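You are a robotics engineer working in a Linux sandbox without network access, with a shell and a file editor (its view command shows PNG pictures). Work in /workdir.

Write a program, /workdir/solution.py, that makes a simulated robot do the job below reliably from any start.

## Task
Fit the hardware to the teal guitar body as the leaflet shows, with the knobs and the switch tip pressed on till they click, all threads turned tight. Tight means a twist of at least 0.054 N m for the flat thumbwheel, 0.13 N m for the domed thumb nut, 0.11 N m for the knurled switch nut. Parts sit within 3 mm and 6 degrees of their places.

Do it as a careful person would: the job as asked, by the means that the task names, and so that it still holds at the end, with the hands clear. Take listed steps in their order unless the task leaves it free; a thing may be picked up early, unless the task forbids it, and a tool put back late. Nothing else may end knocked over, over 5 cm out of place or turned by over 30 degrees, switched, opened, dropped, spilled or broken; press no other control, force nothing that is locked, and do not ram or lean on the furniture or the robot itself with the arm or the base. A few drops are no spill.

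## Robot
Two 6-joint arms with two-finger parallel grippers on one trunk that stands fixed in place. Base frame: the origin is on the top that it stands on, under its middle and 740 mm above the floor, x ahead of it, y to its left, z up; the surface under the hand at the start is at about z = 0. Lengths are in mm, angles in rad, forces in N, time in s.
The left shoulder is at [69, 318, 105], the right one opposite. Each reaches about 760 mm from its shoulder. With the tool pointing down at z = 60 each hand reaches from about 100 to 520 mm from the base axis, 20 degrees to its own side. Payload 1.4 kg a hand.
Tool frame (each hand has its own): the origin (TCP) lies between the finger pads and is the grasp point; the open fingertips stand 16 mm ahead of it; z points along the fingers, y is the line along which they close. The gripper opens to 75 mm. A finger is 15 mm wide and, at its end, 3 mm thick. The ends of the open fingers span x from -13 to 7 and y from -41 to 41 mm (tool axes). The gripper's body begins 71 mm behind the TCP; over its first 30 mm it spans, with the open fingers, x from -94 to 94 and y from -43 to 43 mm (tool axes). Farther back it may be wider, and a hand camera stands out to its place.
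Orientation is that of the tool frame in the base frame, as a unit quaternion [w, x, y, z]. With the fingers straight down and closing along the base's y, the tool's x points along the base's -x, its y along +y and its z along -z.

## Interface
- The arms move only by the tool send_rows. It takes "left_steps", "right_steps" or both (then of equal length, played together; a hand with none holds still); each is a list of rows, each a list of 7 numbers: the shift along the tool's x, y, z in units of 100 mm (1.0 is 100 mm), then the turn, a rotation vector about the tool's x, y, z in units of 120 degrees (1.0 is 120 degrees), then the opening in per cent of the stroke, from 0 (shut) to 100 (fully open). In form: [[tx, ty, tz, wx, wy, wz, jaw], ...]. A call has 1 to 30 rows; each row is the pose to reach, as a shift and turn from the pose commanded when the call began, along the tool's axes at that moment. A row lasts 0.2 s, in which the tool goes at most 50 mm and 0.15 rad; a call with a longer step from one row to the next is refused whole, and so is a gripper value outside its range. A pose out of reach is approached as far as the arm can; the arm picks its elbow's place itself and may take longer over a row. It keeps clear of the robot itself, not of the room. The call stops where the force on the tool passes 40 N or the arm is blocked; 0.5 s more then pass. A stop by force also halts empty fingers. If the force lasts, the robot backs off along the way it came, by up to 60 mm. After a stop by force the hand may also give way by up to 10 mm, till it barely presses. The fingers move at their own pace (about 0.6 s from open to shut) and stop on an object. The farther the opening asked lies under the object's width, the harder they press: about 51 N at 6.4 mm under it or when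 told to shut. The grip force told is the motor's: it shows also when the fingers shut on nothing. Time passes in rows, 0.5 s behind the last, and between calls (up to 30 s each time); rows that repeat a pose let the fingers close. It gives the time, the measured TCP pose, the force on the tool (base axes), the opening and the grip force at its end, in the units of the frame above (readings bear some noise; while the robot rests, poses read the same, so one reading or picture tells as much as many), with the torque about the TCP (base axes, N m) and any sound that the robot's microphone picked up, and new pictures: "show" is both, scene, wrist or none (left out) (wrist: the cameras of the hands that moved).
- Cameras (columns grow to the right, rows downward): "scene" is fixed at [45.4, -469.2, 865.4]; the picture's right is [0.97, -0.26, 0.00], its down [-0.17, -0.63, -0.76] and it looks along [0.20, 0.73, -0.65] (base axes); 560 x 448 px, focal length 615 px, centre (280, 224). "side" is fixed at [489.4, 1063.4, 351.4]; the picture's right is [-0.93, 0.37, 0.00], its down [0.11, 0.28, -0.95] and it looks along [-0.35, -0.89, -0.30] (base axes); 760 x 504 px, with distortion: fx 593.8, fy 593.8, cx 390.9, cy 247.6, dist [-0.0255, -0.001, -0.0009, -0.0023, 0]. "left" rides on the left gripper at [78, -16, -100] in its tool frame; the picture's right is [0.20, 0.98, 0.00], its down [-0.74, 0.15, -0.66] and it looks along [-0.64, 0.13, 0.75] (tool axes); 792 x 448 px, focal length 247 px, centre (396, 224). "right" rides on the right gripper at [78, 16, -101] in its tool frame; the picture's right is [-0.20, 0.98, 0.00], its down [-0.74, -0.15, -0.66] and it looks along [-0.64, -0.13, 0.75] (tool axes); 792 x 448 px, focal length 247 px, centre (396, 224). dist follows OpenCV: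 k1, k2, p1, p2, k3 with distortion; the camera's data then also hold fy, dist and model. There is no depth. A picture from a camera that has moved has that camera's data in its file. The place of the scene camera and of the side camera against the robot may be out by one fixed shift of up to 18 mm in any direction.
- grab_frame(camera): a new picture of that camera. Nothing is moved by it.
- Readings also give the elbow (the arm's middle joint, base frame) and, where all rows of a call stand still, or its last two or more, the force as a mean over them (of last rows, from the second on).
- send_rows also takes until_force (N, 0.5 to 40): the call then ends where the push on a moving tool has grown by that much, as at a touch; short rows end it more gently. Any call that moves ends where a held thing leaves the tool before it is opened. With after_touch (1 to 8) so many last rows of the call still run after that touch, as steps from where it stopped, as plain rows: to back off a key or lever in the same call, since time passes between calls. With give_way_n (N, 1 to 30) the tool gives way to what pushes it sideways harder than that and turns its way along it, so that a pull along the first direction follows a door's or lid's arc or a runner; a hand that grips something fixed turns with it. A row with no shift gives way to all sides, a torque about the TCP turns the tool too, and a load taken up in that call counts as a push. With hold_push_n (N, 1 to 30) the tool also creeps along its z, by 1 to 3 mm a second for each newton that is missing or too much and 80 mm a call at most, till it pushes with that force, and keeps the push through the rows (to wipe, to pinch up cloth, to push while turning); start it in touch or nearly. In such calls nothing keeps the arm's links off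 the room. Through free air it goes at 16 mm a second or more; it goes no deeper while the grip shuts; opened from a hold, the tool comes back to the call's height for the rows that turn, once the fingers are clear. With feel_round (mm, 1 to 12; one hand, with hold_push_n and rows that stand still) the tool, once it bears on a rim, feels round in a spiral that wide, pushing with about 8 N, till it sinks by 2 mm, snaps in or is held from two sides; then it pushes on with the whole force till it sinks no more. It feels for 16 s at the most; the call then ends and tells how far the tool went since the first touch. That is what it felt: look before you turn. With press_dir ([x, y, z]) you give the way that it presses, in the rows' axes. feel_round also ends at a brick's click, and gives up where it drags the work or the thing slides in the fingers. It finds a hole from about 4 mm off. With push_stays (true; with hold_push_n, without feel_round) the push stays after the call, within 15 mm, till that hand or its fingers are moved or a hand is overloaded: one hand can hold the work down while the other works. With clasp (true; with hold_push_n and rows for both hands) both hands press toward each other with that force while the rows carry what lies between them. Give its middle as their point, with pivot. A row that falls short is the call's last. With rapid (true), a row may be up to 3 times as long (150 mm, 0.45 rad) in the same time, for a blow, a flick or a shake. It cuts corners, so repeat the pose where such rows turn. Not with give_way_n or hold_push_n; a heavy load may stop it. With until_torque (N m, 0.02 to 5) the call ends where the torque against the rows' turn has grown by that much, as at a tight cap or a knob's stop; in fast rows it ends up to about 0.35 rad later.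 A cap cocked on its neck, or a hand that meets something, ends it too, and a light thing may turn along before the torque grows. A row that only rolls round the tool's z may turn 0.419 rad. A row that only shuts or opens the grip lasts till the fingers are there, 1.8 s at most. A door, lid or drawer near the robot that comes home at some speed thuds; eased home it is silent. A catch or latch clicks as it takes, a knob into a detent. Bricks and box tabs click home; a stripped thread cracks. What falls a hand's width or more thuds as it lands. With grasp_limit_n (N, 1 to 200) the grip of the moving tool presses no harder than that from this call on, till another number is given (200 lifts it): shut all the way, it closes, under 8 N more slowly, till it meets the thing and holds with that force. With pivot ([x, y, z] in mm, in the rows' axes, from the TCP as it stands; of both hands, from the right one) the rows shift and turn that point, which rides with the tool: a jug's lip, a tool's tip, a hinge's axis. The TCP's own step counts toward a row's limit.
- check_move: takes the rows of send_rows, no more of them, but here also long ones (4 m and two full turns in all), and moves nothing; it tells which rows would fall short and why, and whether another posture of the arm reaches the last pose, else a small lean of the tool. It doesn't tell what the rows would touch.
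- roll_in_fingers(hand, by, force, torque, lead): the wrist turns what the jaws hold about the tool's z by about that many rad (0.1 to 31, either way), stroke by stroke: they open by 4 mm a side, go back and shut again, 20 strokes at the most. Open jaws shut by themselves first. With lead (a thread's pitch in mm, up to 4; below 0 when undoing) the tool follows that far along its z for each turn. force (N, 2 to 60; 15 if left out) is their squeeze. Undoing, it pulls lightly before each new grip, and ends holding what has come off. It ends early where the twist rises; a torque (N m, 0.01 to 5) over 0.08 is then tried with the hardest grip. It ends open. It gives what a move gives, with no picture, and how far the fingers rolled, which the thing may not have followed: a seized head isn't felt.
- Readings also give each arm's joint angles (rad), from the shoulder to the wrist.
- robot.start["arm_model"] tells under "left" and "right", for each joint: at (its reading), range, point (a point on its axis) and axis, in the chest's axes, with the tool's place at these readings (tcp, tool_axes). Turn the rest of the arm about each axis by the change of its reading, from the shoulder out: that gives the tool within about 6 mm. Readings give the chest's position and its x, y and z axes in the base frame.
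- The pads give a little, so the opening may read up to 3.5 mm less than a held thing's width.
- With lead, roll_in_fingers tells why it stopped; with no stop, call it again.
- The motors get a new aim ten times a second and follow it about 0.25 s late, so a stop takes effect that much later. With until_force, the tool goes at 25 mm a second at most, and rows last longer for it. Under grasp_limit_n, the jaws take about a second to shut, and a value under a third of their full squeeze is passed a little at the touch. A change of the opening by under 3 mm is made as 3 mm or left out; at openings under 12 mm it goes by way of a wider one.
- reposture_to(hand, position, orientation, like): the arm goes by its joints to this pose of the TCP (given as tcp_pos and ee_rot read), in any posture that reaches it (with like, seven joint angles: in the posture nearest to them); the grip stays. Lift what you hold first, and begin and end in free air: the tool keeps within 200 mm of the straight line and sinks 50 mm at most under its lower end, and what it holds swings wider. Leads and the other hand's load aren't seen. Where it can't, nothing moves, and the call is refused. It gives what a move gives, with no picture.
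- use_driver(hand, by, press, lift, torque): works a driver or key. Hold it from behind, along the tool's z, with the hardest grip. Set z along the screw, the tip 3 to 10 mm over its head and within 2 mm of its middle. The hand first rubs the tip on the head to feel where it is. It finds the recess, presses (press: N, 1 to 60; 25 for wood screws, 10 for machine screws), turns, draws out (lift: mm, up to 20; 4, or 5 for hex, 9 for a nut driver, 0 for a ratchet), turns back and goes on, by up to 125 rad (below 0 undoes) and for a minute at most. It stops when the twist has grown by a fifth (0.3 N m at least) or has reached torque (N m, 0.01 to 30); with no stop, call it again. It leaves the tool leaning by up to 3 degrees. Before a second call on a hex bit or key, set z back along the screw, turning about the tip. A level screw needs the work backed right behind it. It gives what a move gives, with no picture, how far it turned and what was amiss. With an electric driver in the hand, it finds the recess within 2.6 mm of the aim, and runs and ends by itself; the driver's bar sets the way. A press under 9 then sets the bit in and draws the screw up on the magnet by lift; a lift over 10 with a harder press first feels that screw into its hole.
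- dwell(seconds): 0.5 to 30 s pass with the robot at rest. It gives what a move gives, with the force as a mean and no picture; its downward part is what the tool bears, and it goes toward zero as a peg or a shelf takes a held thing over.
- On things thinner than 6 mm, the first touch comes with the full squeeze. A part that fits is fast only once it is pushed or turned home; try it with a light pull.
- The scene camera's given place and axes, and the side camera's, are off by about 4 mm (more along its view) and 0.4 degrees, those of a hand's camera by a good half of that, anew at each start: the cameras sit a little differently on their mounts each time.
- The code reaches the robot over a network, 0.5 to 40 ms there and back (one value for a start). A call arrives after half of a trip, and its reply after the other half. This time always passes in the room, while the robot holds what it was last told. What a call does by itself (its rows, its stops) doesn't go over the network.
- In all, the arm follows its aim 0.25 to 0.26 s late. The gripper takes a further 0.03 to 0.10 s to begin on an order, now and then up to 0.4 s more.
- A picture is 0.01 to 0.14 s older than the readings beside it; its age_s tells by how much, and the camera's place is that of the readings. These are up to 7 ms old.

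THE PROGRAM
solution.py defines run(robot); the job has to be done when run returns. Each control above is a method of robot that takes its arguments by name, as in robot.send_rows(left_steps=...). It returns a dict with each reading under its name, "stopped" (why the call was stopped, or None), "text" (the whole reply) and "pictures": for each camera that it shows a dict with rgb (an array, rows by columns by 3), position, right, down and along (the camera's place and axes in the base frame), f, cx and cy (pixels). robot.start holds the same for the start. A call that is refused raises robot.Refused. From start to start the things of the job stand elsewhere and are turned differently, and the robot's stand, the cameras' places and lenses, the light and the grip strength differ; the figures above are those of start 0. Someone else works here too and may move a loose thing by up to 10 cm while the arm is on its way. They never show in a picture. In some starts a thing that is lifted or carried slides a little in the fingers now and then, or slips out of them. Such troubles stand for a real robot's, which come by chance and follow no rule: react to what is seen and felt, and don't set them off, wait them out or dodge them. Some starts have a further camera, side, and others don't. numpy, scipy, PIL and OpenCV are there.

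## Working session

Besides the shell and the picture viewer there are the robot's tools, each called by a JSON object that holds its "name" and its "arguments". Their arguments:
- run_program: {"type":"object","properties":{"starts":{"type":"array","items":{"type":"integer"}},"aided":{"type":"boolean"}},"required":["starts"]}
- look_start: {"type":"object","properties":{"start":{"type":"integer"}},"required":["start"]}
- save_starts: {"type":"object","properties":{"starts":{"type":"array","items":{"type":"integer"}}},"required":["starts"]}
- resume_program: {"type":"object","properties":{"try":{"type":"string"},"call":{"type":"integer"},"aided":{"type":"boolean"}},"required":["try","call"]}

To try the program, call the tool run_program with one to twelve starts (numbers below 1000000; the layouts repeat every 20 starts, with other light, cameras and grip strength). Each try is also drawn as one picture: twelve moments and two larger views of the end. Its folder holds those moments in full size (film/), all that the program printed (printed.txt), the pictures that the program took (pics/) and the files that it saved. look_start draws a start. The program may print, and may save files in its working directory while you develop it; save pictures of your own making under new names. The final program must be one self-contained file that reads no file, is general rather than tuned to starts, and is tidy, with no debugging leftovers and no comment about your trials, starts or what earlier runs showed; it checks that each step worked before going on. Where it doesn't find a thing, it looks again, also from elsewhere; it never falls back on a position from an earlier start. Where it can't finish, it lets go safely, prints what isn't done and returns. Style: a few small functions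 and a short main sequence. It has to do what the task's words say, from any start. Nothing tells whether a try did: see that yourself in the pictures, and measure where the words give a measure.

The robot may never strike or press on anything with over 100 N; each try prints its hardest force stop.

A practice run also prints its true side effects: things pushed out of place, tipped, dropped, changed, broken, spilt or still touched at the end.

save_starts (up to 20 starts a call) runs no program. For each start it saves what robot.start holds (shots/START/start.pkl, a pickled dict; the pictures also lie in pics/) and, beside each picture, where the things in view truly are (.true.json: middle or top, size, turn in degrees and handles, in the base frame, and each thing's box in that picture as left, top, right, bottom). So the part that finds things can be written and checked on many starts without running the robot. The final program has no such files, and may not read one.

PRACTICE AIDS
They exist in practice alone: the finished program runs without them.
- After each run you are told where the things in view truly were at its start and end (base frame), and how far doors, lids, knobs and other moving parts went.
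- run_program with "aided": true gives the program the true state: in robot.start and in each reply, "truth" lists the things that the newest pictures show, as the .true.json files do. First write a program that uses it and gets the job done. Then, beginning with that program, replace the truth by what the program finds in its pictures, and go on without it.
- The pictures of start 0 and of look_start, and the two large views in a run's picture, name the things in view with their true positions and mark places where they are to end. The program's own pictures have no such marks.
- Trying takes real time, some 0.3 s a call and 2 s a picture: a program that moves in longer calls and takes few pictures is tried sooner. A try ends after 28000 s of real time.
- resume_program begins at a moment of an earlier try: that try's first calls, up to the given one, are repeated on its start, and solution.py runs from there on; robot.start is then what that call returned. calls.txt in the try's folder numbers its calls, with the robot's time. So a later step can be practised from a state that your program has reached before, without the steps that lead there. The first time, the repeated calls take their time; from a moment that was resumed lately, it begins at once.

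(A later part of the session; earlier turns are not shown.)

View /workdir/view/ends.png

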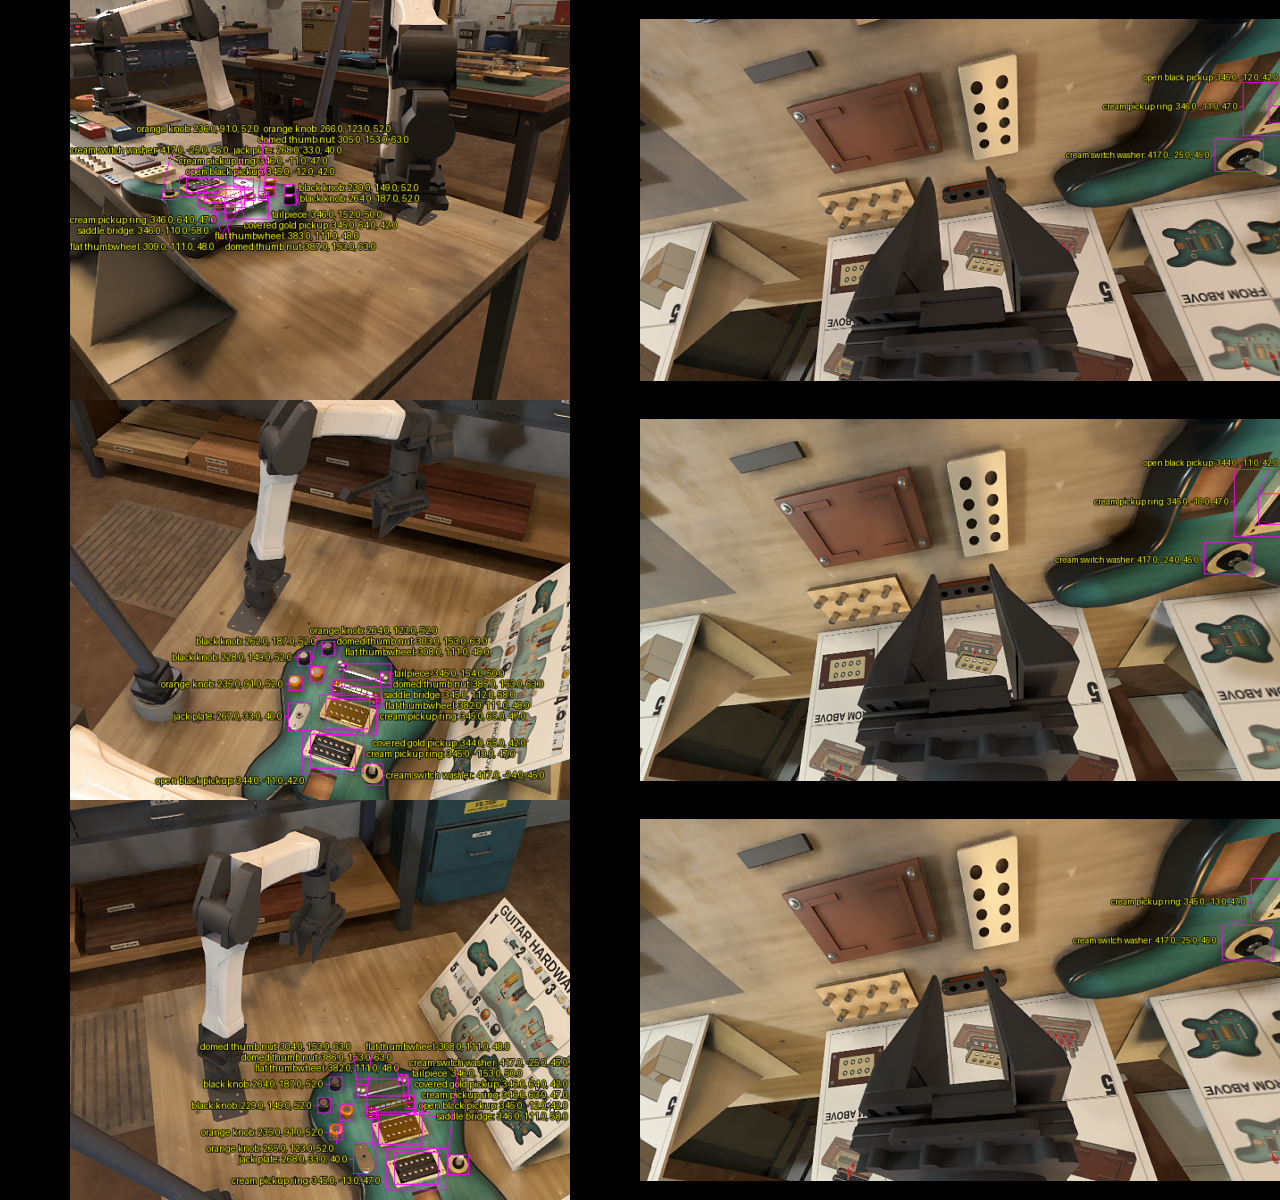

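{"name": "run_program", "arguments": {"starts": [476,477,478,479,480,481,482,483,484,486,489,493]}}

```text
start 476: the program ran to its end; ended at 1252 s after 1035 calls; force stops 0; side effects: none; picture: runs/062_start476/film.png
truly, at the start (base frame, mm): open black pickup middle [218.0, 329.0, 13.0], turned -23.0 degrees; cream pickup ring middle [392.0, 322.0, 4.0], turned 1.0 degrees; covered gold pickup middle [303.0, 325.0, 13.0], turned -16.0 degrees; cream pickup ring middle [467.0, 317.0, 4.0], turned 16.0 degrees; saddle bridge middle [474.0, 466.0, 7.0], turned -12.0 degrees; tailpiece middle [527.0, 496.0, 7.0], turned 14.0 degrees; jack plate middle [426.0, 514.0, 9.0], turned -97.0 degrees; cream switch washer middle [336.0, 430.0, 2.0], turned -96.0 degrees; flat thumbwheel middle [157.0, 445.0, 3.0], turned -118.0 degrees; domed thumb nut middle [265.0, 543.0, 7.0], turned -84.0 degrees; flat thumbwheel middle [82.0, 440.0, 3.0], turned -118.0 degrees; domed thumb nut middle [397.0, 455.0, 7.0], turned -65.0 degrees; black knob middle [187.0, 503.0, 8.0], turned -119.0 degrees; black knob middle [264.0, 493.0, 8.0], turned -55.0 degrees; orange knob middle [225.0, 409.0, 8.0], turned -84.0 degrees; orange knob middle [273.0, 428.0, 8.0], turned -60.0 degrees
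truly, at the end (base frame, mm): open black pickup middle [345.0, -12.0, 42.0], turned -90.0 degrees; cream pickup ring middle [345.0, 64.0, 47.0], turned -90.0 degrees; covered gold pickup middle [345.0, 65.0, 42.0], turned -90.0 degrees; cream pickup ring middle [346.0, -12.0, 47.0], turned 90.0 degrees; saddle bridge middle [346.0, 111.0, 58.0], turned -90.0 degrees; tailpiece middle [345.0, 153.0, 50.0], turned -90.0 degrees; jack plate middle [268.0, 33.0, 40.0], turned 91.0 degrees; cream switch washer middle [416.0, -25.0, 45.0], turned 111.0 degrees; flat thumbwheel middle [308.0, 111.0, 48.0], turned -111.0 degrees; domed thumb nut middle [386.0, 153.0, 63.0], turned -152.0 degrees; flat thumbwheel middle [382.0, 111.0, 48.0], turned -145.0 degrees; domed thumb nut middle [304.0, 153.0, 63.0], turned -112.0 degrees; black knob middle [263.0, 187.0, 52.0], turned -151.0 degrees; black knob middle [229.0, 149.0, 52.0], turned -113.0 degrees; orange knob middle [235.0, 91.0, 52.0], turned -62.0 degrees; orange knob middle [265.0, 123.0, 52.0], turned -35.0 degrees

start 477: the program ran to its end; ended at 1678 s after 1336 calls; force stops 0; side effects: none; picture: runs/062_start477/film.png
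truly, at the start (base frame, mm): open black pickup middle [128.0, 97.0, 13.0], turned -5.0 degrees; cream pickup ring middle [309.0, 99.0, 4.0], turned 4.0 degrees; covered gold pickup middle [230.0, 125.0, 13.0], turned -8.0 degrees; cream pickup ring middle [447.0, 155.0, 4.0], turned -16.0 degrees; saddle bridge middle [434.0, 275.0, 7.0], turned 1.0 degrees; tailpiece middle [490.0, 293.0, 7.0], turned -9.0 degrees; jack plate middle [377.0, 310.0, 9.0], turned -85.0 degrees; cream switch washer middle [348.0, 228.0, 2.0], turned -90.0 degrees; flat thumbwheel middle [244.0, 313.0, 3.0], turned -93.0 degrees; domed thumb nut middle [173.0, 260.0, 7.0], turned -83.0 degrees; flat thumbwheel middle [223.0, 271.0, 3.0], turned -107.0 degrees; domed thumb nut middle [180.0, 297.0, 7.0], turned -88.0 degrees; black knob middle [312.0, 333.0, 8.0], turned -86.0 degrees; black knob middle [329.0, 283.0, 8.0], turned -83.0 degrees; orange knob middle [140.0, 212.0, 8.0], turned -93.0 degrees; orange knob middle [201.0, 213.0, 8.0], turned -106.0 degrees
truly, at the end (base frame, mm): open black pickup middle [344.0, -211.0, 42.0], turned -90.0 degrees; cream pickup ring middle [344.0, -136.0, 47.0], turned 90.0 degrees; covered gold pickup middle [344.0, -136.0, 42.0], turned -90.0 degrees; cream pickup ring middle [344.0, -211.0, 47.0], turned 90.0 degrees; saddle bridge middle [344.0, -89.0, 58.0], turned 90.0 degrees; tailpiece middle [344.0, -48.0, 50.0], turned -90.0 degrees; jack plate middle [267.0, -167.0, 40.0], turned 89.0 degrees; cream switch washer middle [417.0, -224.0, 45.0], turned -38.0 degrees; flat thumbwheel middle [382.0, -89.0, 48.0], turned 152.0 degrees; domed thumb nut middle [386.0, -47.0, 63.0], turned 123.0 degrees; flat thumbwheel middle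 [308.0, -89.0, 48.0], turned 3.0 degrees; domed thumb nut middle [304.0, -47.0, 63.0], turned -16.0 degrees; black knob middle [263.0, -13.0, 51.0], turned -50.0 degrees; black knob middle [229.0, -51.0, 52.0], turned 114.0 degrees; orange knob middle [265.0, -77.0, 52.0], turned -28.0 degrees; orange knob middle [235.0, -109.0, 52.0], turned 99.0 degrees

start 478: the program ran to its end; ended at 1556 s after 1230 calls; force stops 0; side effects: none; picture: runs/062_start478/film.png
truly, at the start (base frame, mm): open black pickup middle [153.0, 98.0, 13.0], turned -22.0 degrees; cream pickup ring middle [364.0, 135.0, 4.0], turned -12.0 degrees; covered gold pickup middle [274.0, 125.0, 13.0], turned 14.0 degrees; cream pickup ring middle [467.0, 132.0, 4.0], turned 5.0 degrees; saddle bridge middle [475.0, 293.0, 7.0], turned 24.0 degrees; tailpiece middle [555.0, 258.0, 7.0], turned -27.0 degrees; jack plate middle [399.0, 295.0, 9.0], turned -92.0 degrees; cream switch washer middle [333.0, 230.0, 2.0], turned -80.0 degrees; flat thumbwheel middle [262.0, 297.0, 3.0], turned -99.0 degrees; domed thumb nut middle [160.0, 304.0, 7.0], turned -86.0 degrees; flat thumbwheel middle [209.0, 277.0, 3.0], turned -100.0 degrees; domed thumb nut middle [156.0, 167.0, 7.0], turned -87.0 degrees; black knob middle [291.0, 344.0, 8.0], turned -76.0 degrees; black knob middle [331.0, 282.0, 8.0], turned -102.0 degrees; orange knob middle [89.0, 158.0, 8.0], turned -108.0 degrees; orange knob middle [234.0, 214.0, 8.0], turned -63.0 degrees
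truly, at the end (base frame, mm): open black pickup middle [344.0, -211.0, 42.0], turned -90.0 degrees; cream pickup ring middle [345.0, -135.0, 47.0], turned -90.0 degrees; covered gold pickup middle [345.0, -135.0, 42.0], turned -90.0 degrees; cream pickup ring middle [345.0, -212.0, 47.0], turned 90.0 degrees; saddle bridge middle [345.0, -89.0, 58.0], turned -90.0 degrees; tailpiece middle [346.0, -48.0, 50.0], turned -90.0 degrees; jack plate middle [267.0, -167.0, 40.0], turned -91.0 degrees; cream switch washer middle [417.0, -225.0, 45.0], turned 152.0 degrees; flat thumbwheel middle [382.0, -89.0, 48.0], turned -21.0 degrees; domed thumb nut middle [386.0, -47.0, 63.0], turned 8.0 degrees; flat thumbwheel middle [308.0, -89.0, 48.0], turned 154.0 degrees; domed thumb nut middle [304.0, -47.0, 63.0], turned -48.0 degrees; black knob middle [229.0, -51.0, 52.0], turned 102.0 degrees; black knob middle [263.0, -13.0, 52.0], turned -54.0 degrees; orange knob middle [265.0, -77.0, 52.0], turned -13.0 degrees; orange knob middle [235.0, -109.0, 52.0], turned 148.0 degrees

start 479: the program ran to its end; ended at 1233 s after 1051 calls; force stops 0; side effects: none; picture: runs/062_start479/film.png
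truly, at the start (base frame, mm): open black pickup middle [174.0, 426.0, 13.0], turned -31.0 degrees; cream pickup ring middle [382.0, 417.0, 4.0], turned 13.0 degrees; covered gold pickup middle [289.0, 400.0, 13.0], turned -13.0 degrees; cream pickup ring middle [462.0, 393.0, 4.0], turned -1.0 degrees; saddle bridge middle [416.0, 561.0, 7.0], turned 2.0 degrees; tailpiece middle [503.0, 580.0, 7.0], turned -32.0 degrees; jack plate middle [375.0, 605.0, 9.0], turned -92.0 degrees; cream switch washer middle [308.0, 496.0, 2.0], turned -77.0 degrees; flat thumbwheel middle [118.0, 630.0, 3.0], turned -74.0 degrees; domed thumb nut middle [175.0, 586.0, 7.0], turned -99.0 degrees; flat thumbwheel middle [230.0, 619.0, 3.0], turned -61.0 degrees; domed thumb nut middle [136.0, 562.0, 7.0], turned -110.0 degrees; black knob middle [262.0, 562.0, 8.0], turned -88.0 degrees; black knob middle [313.0, 582.0, 8.0], turned -73.0 degrees; orange knob middle [189.0, 528.0, 8.0], turned -111.0 degrees; orange knob middle [238.0, 478.0, 8.0], turned -81.0 degrees
truly, at the end (base frame, mm): open black pickup middle [345.0, 88.0, 42.0], turned -90.0 degrees; cream pickup ring middle [344.0, 165.0, 47.0], turned -90.0 degrees; covered gold pickup middle [345.0, 166.0, 42.0], turned -90.0 degrees; cream pickup ring middle [345.0, 89.0, 47.0], turned -90.0 degrees; saddle bridge middle [345.0, 211.0, 58.0], turned -90.0 degrees; tailpiece middle [344.0, 254.0, 50.0], turned -90.0 degrees; jack plate middle [267.0, 133.0, 40.0], turned 89.0 degrees; cream switch washer middle [417.0, 75.0, 45.0], turned 130.0 degrees; flat thumbwheel middle [382.0, 211.0, 48.0], turned -53.0 degrees; domed thumb nut middle [386.0, 253.0, 63.0], turned -170.0 degrees; flat thumbwheel middle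 [308.0, 211.0, 48.0], turned -22.0 degrees; domed thumb nut middle [304.0, 253.0, 63.0], turned 167.0 degrees; black knob middle [263.0, 287.0, 52.0], turned -155.0 degrees; black knob middle [229.0, 249.0, 52.0], turned -155.0 degrees; orange knob middle [235.0, 191.0, 52.0], turned 164.0 degrees; orange knob middle [265.0, 223.0, 52.0], turned -129.0 degrees

start 480: the program ran to its end; ended at 1860 s after 1484 calls; force stops 0; side effects: none; picture: runs/062_start480/film.png
truly, at the start (base frame, mm): open black pickup middle [230.0, 325.0, 13.0], turned -34.0 degrees; cream pickup ring middle [375.0, 330.0, 4.0], turned 0.0 degrees; covered gold pickup middle [306.0, 317.0, 13.0], turned -7.0 degrees; cream pickup ring middle [455.0, 327.0, 4.0], turned 12.0 degrees; saddle bridge middle [495.0, 496.0, 7.0], turned -2.0 degrees; tailpiece middle [549.0, 496.0, 7.0], turned 5.0 degrees; jack plate middle [441.0, 422.0, 9.0], turned -64.0 degrees; cream switch washer middle [271.0, 415.0, 2.0], turned -67.0 degrees; flat thumbwheel middle [151.0, 505.0, 3.0], turned -61.0 degrees; domed thumb nut middle [251.0, 536.0, 7.0], turned -86.0 degrees; flat thumbwheel middle [210.0, 513.0, 3.0], turned -62.0 degrees; domed thumb nut middle [176.0, 430.0, 7.0], turned -87.0 degrees; black knob middle [294.0, 551.0, 8.0], turned -86.0 degrees; black knob middle [359.0, 473.0, 8.0], turned -71.0 degrees; orange knob middle [288.0, 484.0, 8.0], turned -87.0 degrees; orange knob middle [140.0, 306.0, 8.0], turned -126.0 degrees
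truly, at the end (base frame, mm): open black pickup middle [344.0, -11.0, 42.0], turned -90.0 degrees; cream pickup ring middle [345.0, 65.0, 47.0], turned -90.0 degrees; covered gold pickup middle [344.0, 65.0, 42.0], turned 90.0 degrees; cream pickup ring middle [345.0, -11.0, 47.0], turned 90.0 degrees; saddle bridge middle [495.0, 496.0, 7.0], turned -2.0 degrees; tailpiece middle [549.0, 492.0, 7.0], turned 7.0 degrees; jack plate middle [267.0, 34.0, 40.0], turned -91.0 degrees; cream switch washer middle [417.0, -25.0, 45.0], turned -26.0 degrees; flat thumbwheel middle [308.0, 111.0, 48.0], turned -64.0 degrees; domed thumb nut middle [251.0, 536.0, 7.0], turned -86.0 degrees; flat thumbwheel middle [382.0, 111.0, 48.0], turned -37.0 degrees; domed thumb nut middle [176.0, 430.0, 7.0], turned -87.0 degrees; black knob middle [294.0, 551.0, 8.0], turned -86.0 degrees; black knob middle [359.0, 473.0, 8.0], turned -71.0 degrees; orange knob middle [288.0, 484.0, 8.0], turned -87.0 degrees; orange knob middle [140.0, 306.0, 8.0], turned -126.0 degrees
Stopped because the tailpiece is no longer where it was. Not fitted: tailpiece, bridge, switch tip, domed nut, domed nut, orange knob, orange knob, black knob, black knob

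start 481: the program ran to its end; ended at 1514 s after 1403 calls; force stops 0; side effects: none; picture: runs/062_start481/film.png
truly, at the start (base frame, mm): open black pickup middle [122.0, 154.0, 13.0], turned -6.0 degrees; cream pickup ring middle [328.0, 217.0, 4.0], turned 0.0 degrees; covered gold pickup middle [240.0, 247.0, 13.0], turned 18.0 degrees; cream pickup ring middle [448.0, 229.0, 4.0], turned -16.0 degrees; saddle bridge middle [413.0, 403.0, 7.0], turned 0.0 degrees; tailpiece middle [463.0, 357.0, 7.0], turned 4.0 degrees; jack plate middle [372.0, 429.0, 9.0], turned -78.0 degrees; cream switch washer middle [313.0, 318.0, 2.0], turned -82.0 degrees; flat thumbwheel middle [155.0, 419.0, 3.0], turned -91.0 degrees; domed thumb nut middle [129.0, 373.0, 7.0], turned -78.0 degrees; flat thumbwheel middle [143.0, 242.0, 3.0], turned -115.0 degrees; domed thumb nut middle [169.0, 370.0, 7.0], turned -89.0 degrees; black knob middle [278.0, 366.0, 8.0], turned -89.0 degrees; black knob middle [416.0, 329.0, 8.0], turned -91.0 degrees; orange knob middle [163.0, 310.0, 8.0], turned -84.0 degrees; orange knob middle [251.0, 318.0, 8.0], turned -100.0 degrees
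truly, at the end (base frame, mm): open black pickup middle [344.0, -112.0, 42.0], turned -90.0 degrees; cream pickup ring middle [345.0, -35.0, 47.0], turned 90.0 degrees; covered gold pickup middle [345.0, -35.0, 42.0], turned 90.0 degrees; cream pickup ring middle [345.0, -111.0, 47.0], turned 90.0 degrees; saddle bridge middle [346.0, 11.0, 58.0], turned -90.0 degrees; tailpiece middle [345.0, 52.0, 50.0], turned -90.0 degrees; jack plate middle [267.0, -66.0, 40.0], turned -91.0 degrees; cream switch washer middle [417.0, -124.0, 45.0], turned 46.0 degrees; flat thumbwheel middle [382.0, 11.0, 48.0], turned -99.0 degrees; domed thumb nut middle [386.0, 53.0, 63.0], turned -114.0 degrees; flat thumbwheel middle [308.0, 11.0, 48.0], turned -167.0 degrees; domed thumb nut middle [304.0, 53.0, 63.0], turned -171.0 degrees; black knob middle [229.0, 49.0, 52.0], turned -74.0 degrees; black knob middle [263.0, 87.0, 52.0], turned -55.0 degrees; orange knob middle [265.0, 23.0, 52.0], turned 18.0 degrees; orange knob middle [235.0, -9.0, 52.0], turned -60.0 degrees

start 482: the program ran to its end; ended at 1548 s after 1364 calls; force stops 0; side effects: none; picture: runs/062_start482/film.png
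truly, at the start (base frame, mm): open black pickup middle [107.0, 16.0, 13.0], turned 7.0 degrees; cream pickup ring middle [360.0, 103.0, 4.0], turned 8.0 degrees; covered gold pickup middle [171.0, 132.0, 13.0], turned 35.0 degrees; cream pickup ring middle [467.0, 128.0, 4.0], turned 1.0 degrees; saddle bridge middle [428.0, 312.0, 7.0], turned -10.0 degrees; tailpiece middle [489.0, 291.0, 7.0], turned 19.0 degrees; jack plate middle [369.0, 322.0, 9.0], turned -94.0 degrees; cream switch washer middle [249.0, 95.0, 2.0], turned -99.0 degrees; flat thumbwheel middle [256.0, 293.0, 3.0], turned -124.0 degrees; domed thumb nut middle [173.0, 299.0, 7.0], turned -105.0 degrees; flat thumbwheel middle [128.0, 264.0, 3.0], turned -80.0 degrees; domed thumb nut middle [269.0, 152.0, 7.0], turned -103.0 degrees; black knob middle [378.0, 225.0, 8.0], turned -60.0 degrees; black knob middle [304.0, 303.0, 8.0], turned -90.0 degrees; orange knob middle [125.0, 217.0, 8.0], turned -110.0 degrees; orange knob middle [235.0, 237.0, 8.0], turned -86.0 degrees
truly, at the end (base frame, mm): open black pickup middle [345.0, -211.0, 42.0], turned -90.0 degrees; cream pickup ring middle [346.0, -135.0, 47.0], turned -90.0 degrees; covered gold pickup middle [345.0, -135.0, 42.0], turned -90.0 degrees; cream pickup ring middle [345.0, -211.0, 47.0], turned -90.0 degrees; saddle bridge middle [345.0, -89.0, 58.0], turned 90.0 degrees; tailpiece middle [346.0, -47.0, 50.0], turned -90.0 degrees; jack plate middle [267.0, -166.0, 40.0], turned -90.0 degrees; cream switch washer middle [417.0, -225.0, 45.0], turned -56.0 degrees; flat thumbwheel middle [308.0, -89.0, 48.0], turned 125.0 degrees; domed thumb nut middle [304.0, -47.0, 63.0], turned 116.0 degrees; flat thumbwheel middle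 [382.0, -89.0, 48.0], turned 3.0 degrees; domed thumb nut middle [386.0, -47.0, 63.0], turned 124.0 degrees; black knob middle [263.0, -13.0, 52.0], turned 160.0 degrees; black knob middle [229.0, -51.0, 52.0], turned 105.0 degrees; orange knob middle [265.0, -77.0, 52.0], turned 94.0 degrees; orange knob middle [235.0, -109.0, 52.0], turned 109.0 degrees

start 483: the program ran to its end; ended at 1529 s after 1389 calls; force stops 0; side effects: none; picture: runs/062_start483/film.png
truly, at the start (base frame, mm): open black pickup middle [142.0, 220.0, 13.0], turned -34.0 degrees; cream pickup ring middle [322.0, 298.0, 4.0], turned -11.0 degrees; covered gold pickup middle [234.0, 330.0, 13.0], turned 13.0 degrees; cream pickup ring middle [439.0, 328.0, 4.0], turned 15.0 degrees; saddle bridge middle [433.0, 458.0, 7.0], turned -9.0 degrees; tailpiece middle [511.0, 465.0, 7.0], turned -11.0 degrees; jack plate middle [367.0, 492.0, 9.0], turned -95.0 degrees; cream switch washer middle [322.0, 395.0, 2.0], turned -92.0 degrees; flat thumbwheel middle [266.0, 466.0, 3.0], turned -73.0 degrees; domed thumb nut middle [160.0, 531.0, 7.0], turned -57.0 degrees; flat thumbwheel middle [122.0, 448.0, 3.0], turned -66.0 degrees; domed thumb nut middle [141.0, 359.0, 7.0], turned -73.0 degrees; black knob middle [386.0, 549.0, 8.0], turned -85.0 degrees; black knob middle [322.0, 507.0, 8.0], turned -89.0 degrees; orange knob middle [153.0, 307.0, 8.0], turned -80.0 degrees; orange knob middle [167.0, 416.0, 8.0], turned -72.0 degrees
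truly, at the end (base frame, mm): open black pickup middle [344.0, -11.0, 42.0], turned 90.0 degrees; cream pickup ring middle [345.0, 65.0, 47.0], turned -90.0 degrees; covered gold pickup middle [345.0, 65.0, 42.0], turned -90.0 degrees; cream pickup ring middle [344.0, -10.0, 47.0], turned 90.0 degrees; saddle bridge middle [344.0, 112.0, 58.0], turned -90.0 degrees; tailpiece middle [344.0, 153.0, 50.0], turned -90.0 degrees; jack plate middle [266.0, 33.0, 40.0], turned 89.0 degrees; cream switch washer middle [416.0, -24.0, 45.0], turned -39.0 degrees; flat thumbwheel middle [382.0, 111.0, 48.0], turned -38.0 degrees; domed thumb nut middle [386.0, 153.0, 63.0], turned -144.0 degrees; flat thumbwheel middle [308.0, 111.0, 48.0], turned -84.0 degrees; domed thumb nut middle [304.0, 153.0, 63.0], turned -105.0 degrees; black knob middle [263.0, 187.0, 52.0], turned -144.0 degrees; black knob middle [229.0, 149.0, 52.0], turned -149.0 degrees; orange knob middle [235.0, 91.0, 52.0], turned 146.0 degrees; orange knob middle [265.0, 123.0, 52.0], turned -75.0 degrees

start 484: the program ran to its end; ended at 1471 s after 1350 calls; force stops 0; side effects: none; picture: runs/062_start484/film.png
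truly, at the start (base frame, mm): open black pickup middle [138.0, 200.0, 13.0], turned -27.0 degrees; cream pickup ring middle [365.0, 208.0, 4.0], turned -11.0 degrees; covered gold pickup middle [286.0, 235.0, 13.0], turned 19.0 degrees; cream pickup ring middle [453.0, 217.0, 4.0], turned -12.0 degrees; saddle bridge middle [436.0, 411.0, 7.0], turned 3.0 degrees; tailpiece middle [527.0, 359.0, 7.0], turned 19.0 degrees; jack plate middle [387.0, 425.0, 9.0], turned -72.0 degrees; cream switch washer middle [364.0, 296.0, 2.0], turned -95.0 degrees; flat thumbwheel middle [278.0, 389.0, 3.0], turned -93.0 degrees; domed thumb nut middle [148.0, 370.0, 7.0], turned -81.0 degrees; flat thumbwheel middle [133.0, 323.0, 3.0], turned -66.0 degrees; domed thumb nut middle [221.0, 238.0, 7.0], turned -62.0 degrees; black knob middle [198.0, 368.0, 8.0], turned -54.0 degrees; black knob middle [393.0, 343.0, 8.0], turned -93.0 degrees; orange knob middle [211.0, 301.0, 8.0], turned -84.0 degrees; orange knob middle [254.0, 316.0, 8.0], turned -95.0 degrees
truly, at the end (base frame, mm): open black pickup middle [344.0, -111.0, 42.0], turned 90.0 degrees; cream pickup ring middle [344.0, -35.0, 47.0], turned -90.0 degrees; covered gold pickup middle [344.0, -34.0, 42.0], turned -90.0 degrees; cream pickup ring middle [344.0, -111.0, 47.0], turned 90.0 degrees; saddle bridge middle [344.0, 12.0, 58.0], turned -90.0 degrees; tailpiece middle [344.0, 54.0, 50.0], turned 91.0 degrees; jack plate middle [266.0, -67.0, 40.0], turned 90.0 degrees; cream switch washer middle [417.0, -123.0, 45.0], turned -121.0 degrees; flat thumbwheel middle [307.0, 12.0, 48.0], turned -51.0 degrees; domed thumb nut middle [303.0, 54.0, 63.0], turned -174.0 degrees; flat thumbwheel middle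 [381.0, 12.0, 48.0], turned 74.0 degrees; domed thumb nut middle [385.0, 54.0, 63.0], turned -65.0 degrees; black knob middle [261.0, 87.0, 52.0], turned -39.0 degrees; black knob middle [228.0, 49.0, 52.0], turned -102.0 degrees; orange knob middle [234.0, -9.0, 52.0], turned -56.0 degrees; orange knob middle [264.0, 23.0, 52.0], turned 102.0 degrees

start 486: the program ran to its end; ended at 1550 s after 1239 calls; force stops 0; side effects: none; picture: runs/062_start486/film.png
truly, at the start (base frame, mm): open black pickup middle [134.0, 38.0, 13.0], turned 11.0 degrees; cream pickup ring middle [382.0, 134.0, 4.0], turned -2.0 degrees; covered gold pickup middle [283.0, 89.0, 13.0], turned 14.0 degrees; cream pickup ring middle [456.0, 107.0, 4.0], turned 6.0 degrees; saddle bridge middle [423.0, 253.0, 7.0], turned 2.0 degrees; tailpiece middle [479.0, 303.0, 7.0], turned -15.0 degrees; jack plate middle [374.0, 326.0, 9.0], turned -106.0 degrees; cream switch washer middle [320.0, 164.0, 2.0], turned -96.0 degrees; flat thumbwheel middle [267.0, 346.0, 3.0], turned -105.0 degrees; domed thumb nut middle [385.0, 261.0, 7.0], turned -90.0 degrees; flat thumbwheel middle [270.0, 180.0, 3.0], turned -92.0 degrees; domed thumb nut middle [147.0, 215.0, 7.0], turned -120.0 degrees; black knob middle [245.0, 266.0, 8.0], turned -122.0 degrees; black knob middle [297.0, 296.0, 8.0], turned -70.0 degrees; orange knob middle [102.0, 135.0, 8.0], turned -68.0 degrees; orange knob middle [201.0, 192.0, 8.0], turned -74.0 degrees
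truly, at the end (base frame, mm): open black pickup middle [344.0, -211.0, 42.0], turned -90.0 degrees; cream pickup ring middle [343.0, -136.0, 47.0], turned -90.0 degrees; covered gold pickup middle [344.0, -136.0, 42.0], turned -90.0 degrees; cream pickup ring middle [343.0, -211.0, 47.0], turned -90.0 degrees; saddle bridge middle [344.0, -89.0, 58.0], turned 90.0 degrees; tailpiece middle [345.0, -48.0, 50.0], turned 90.0 degrees; jack plate middle [267.0, -167.0, 40.0], turned -90.0 degrees; cream switch washer middle [416.0, -225.0, 45.0], turned 127.0 degrees; flat thumbwheel middle [307.0, -89.0, 48.0], turned -100.0 degrees; domed thumb nut middle [303.0, -47.0, 63.0], turned -75.0 degrees; flat thumbwheel middle [381.0, -89.0, 48.0], turned -19.0 degrees; domed thumb nut middle [385.0, -47.0, 63.0], turned -64.0 degrees; black knob middle [262.0, -13.0, 52.0], turned 97.0 degrees; black knob middle [228.0, -51.0, 52.0], turned -15.0 degrees; orange knob middle [264.0, -77.0, 52.0], turned -155.0 degrees; orange knob middle [234.0, -109.0, 52.0], turned 5.0 degrees

start 489: the program ran to its end; ended at 1588 s after 1264 calls; force stops 0; side effects: none; picture: runs/062_start489/film.png
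truly, at the start (base frame, mm): open black pickup middle [149.0, 83.0, 13.0], turned -11.0 degrees; cream pickup ring middle [379.0, 99.0, 4.0], turned 4.0 degrees; covered gold pickup middle [280.0, 122.0, 13.0], turned -31.0 degrees; cream pickup ring middle [456.0, 161.0, 4.0], turned 3.0 degrees; saddle bridge middle [520.0, 275.0, 7.0], turned 0.0 degrees; tailpiece middle [463.0, 274.0, 7.0], turned 1.0 degrees; jack plate middle [391.0, 293.0, 9.0], turned -83.0 degrees; cream switch washer middle [334.0, 228.0, 2.0], turned -85.0 degrees; flat thumbwheel middle [280.0, 283.0, 3.0], turned -116.0 degrees; domed thumb nut middle [174.0, 315.0, 7.0], turned -70.0 degrees; flat thumbwheel middle [137.0, 228.0, 3.0], turned -94.0 degrees; domed thumb nut middle [211.0, 169.0, 7.0], turned -122.0 degrees; black knob middle [285.0, 342.0, 8.0], turned -77.0 degrees; black knob middle [385.0, 223.0, 8.0], turned -110.0 degrees; orange knob middle [216.0, 249.0, 8.0], turned -109.0 degrees; orange knob middle [274.0, 205.0, 8.0], turned -91.0 degrees
truly, at the end (base frame, mm): open black pickup middle [344.0, -211.0, 42.0], turned -90.0 degrees; cream pickup ring middle [345.0, -135.0, 47.0], turned 90.0 degrees; covered gold pickup middle [345.0, -135.0, 42.0], turned -90.0 degrees; cream pickup ring middle [344.0, -212.0, 47.0], turned 90.0 degrees; saddle bridge middle [344.0, -89.0, 58.0], turned -90.0 degrees; tailpiece middle [346.0, -48.0, 50.0], turned -90.0 degrees; jack plate middle [267.0, -167.0, 40.0], turned -91.0 degrees; cream switch washer middle [417.0, -224.0, 45.0], turned 28.0 degrees; flat thumbwheel middle [308.0, -89.0, 48.0], turned -161.0 degrees; domed thumb nut middle [304.0, -47.0, 63.0], turned 153.0 degrees; flat thumbwheel middle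 [382.0, -89.0, 48.0], turned 14.0 degrees; domed thumb nut middle [386.0, -47.0, 63.0], turned -113.0 degrees; black knob middle [229.0, -51.0, 52.0], turned 88.0 degrees; black knob middle [263.0, -13.0, 52.0], turned -43.0 degrees; orange knob middle [235.0, -109.0, 52.0], turned -69.0 degrees; orange knob middle [265.0, -77.0, 52.0], turned -21.0 degrees

start 493: the program ran to its end; ended at 1935 s after 5549 calls; force stops 0; side effects: none; picture: runs/062_start493/film.png
truly, at the start (base frame, mm): open black pickup middle [148.0, 227.0, 13.0], turned 12.0 degrees; cream pickup ring middle [377.0, 322.0, 4.0], turned -11.0 degrees; covered gold pickup middle [261.0, 321.0, 13.0], turned 0.0 degrees; cream pickup ring middle [474.0, 318.0, 4.0], turned -1.0 degrees; saddle bridge middle [476.0, 449.0, 7.0], turned -19.0 degrees; tailpiece middle [591.0, 473.0, 7.0], turned 10.0 degrees; jack plate middle [369.0, 520.0, 9.0], turned -85.0 degrees; cream switch washer middle [301.0, 425.0, 2.0], turned -92.0 degrees; flat thumbwheel middle [147.0, 397.0, 3.0], turned -101.0 degrees; domed thumb nut middle [261.0, 511.0, 7.0], turned -60.0 degrees; flat thumbwheel middle [178.0, 471.0, 3.0], turned -75.0 degrees; domed thumb nut middle [313.0, 367.0, 7.0], turned -75.0 degrees; black knob middle [423.0, 522.0, 8.0], turned -119.0 degrees; black knob middle [310.0, 503.0, 8.0], turned -104.0 degrees; orange knob middle [171.0, 319.0, 8.0], turned -87.0 degrees; orange knob middle [240.0, 419.0, 8.0], turned -100.0 degrees
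truly, at the end (base frame, mm): open black pickup middle [345.0, -10.0, 42.0], turned -90.0 degrees; cream pickup ring middle [344.0, 65.0, 47.0], turned -90.0 degrees; covered gold pickup middle [344.0, 65.0, 42.0], turned -90.0 degrees; cream pickup ring middle [345.0, -10.0, 47.0], turned -90.0 degrees; saddle bridge middle [344.0, 111.0, 58.0], turned -90.0 degrees; tailpiece middle [344.0, 154.0, 50.0], turned 90.0 degrees; jack plate middle [267.0, 33.0, 40.0], turned 89.0 degrees; cream switch washer middle [417.0, -24.0, 45.0], turned 106.0 degrees; flat thumbwheel middle [308.0, 111.0, 48.0], turned -87.0 degrees; domed thumb nut middle [304.0, 153.0, 63.0], turned -125.0 degrees; flat thumbwheel middle [382.0, 111.0, 48.0], turned -36.0 degrees; domed thumb nut middle [386.0, 153.0, 63.0], turned -95.0 degrees; black knob middle [263.0, 187.0, 52.0], turned -41.0 degrees; black knob middle [229.0, 149.0, 52.0], turned -112.0 degrees; orange knob middle [235.0, 91.0, 52.0], turned -85.0 degrees; orange knob middle [265.0, 123.0, 52.0], turned -68.0 degrees
```

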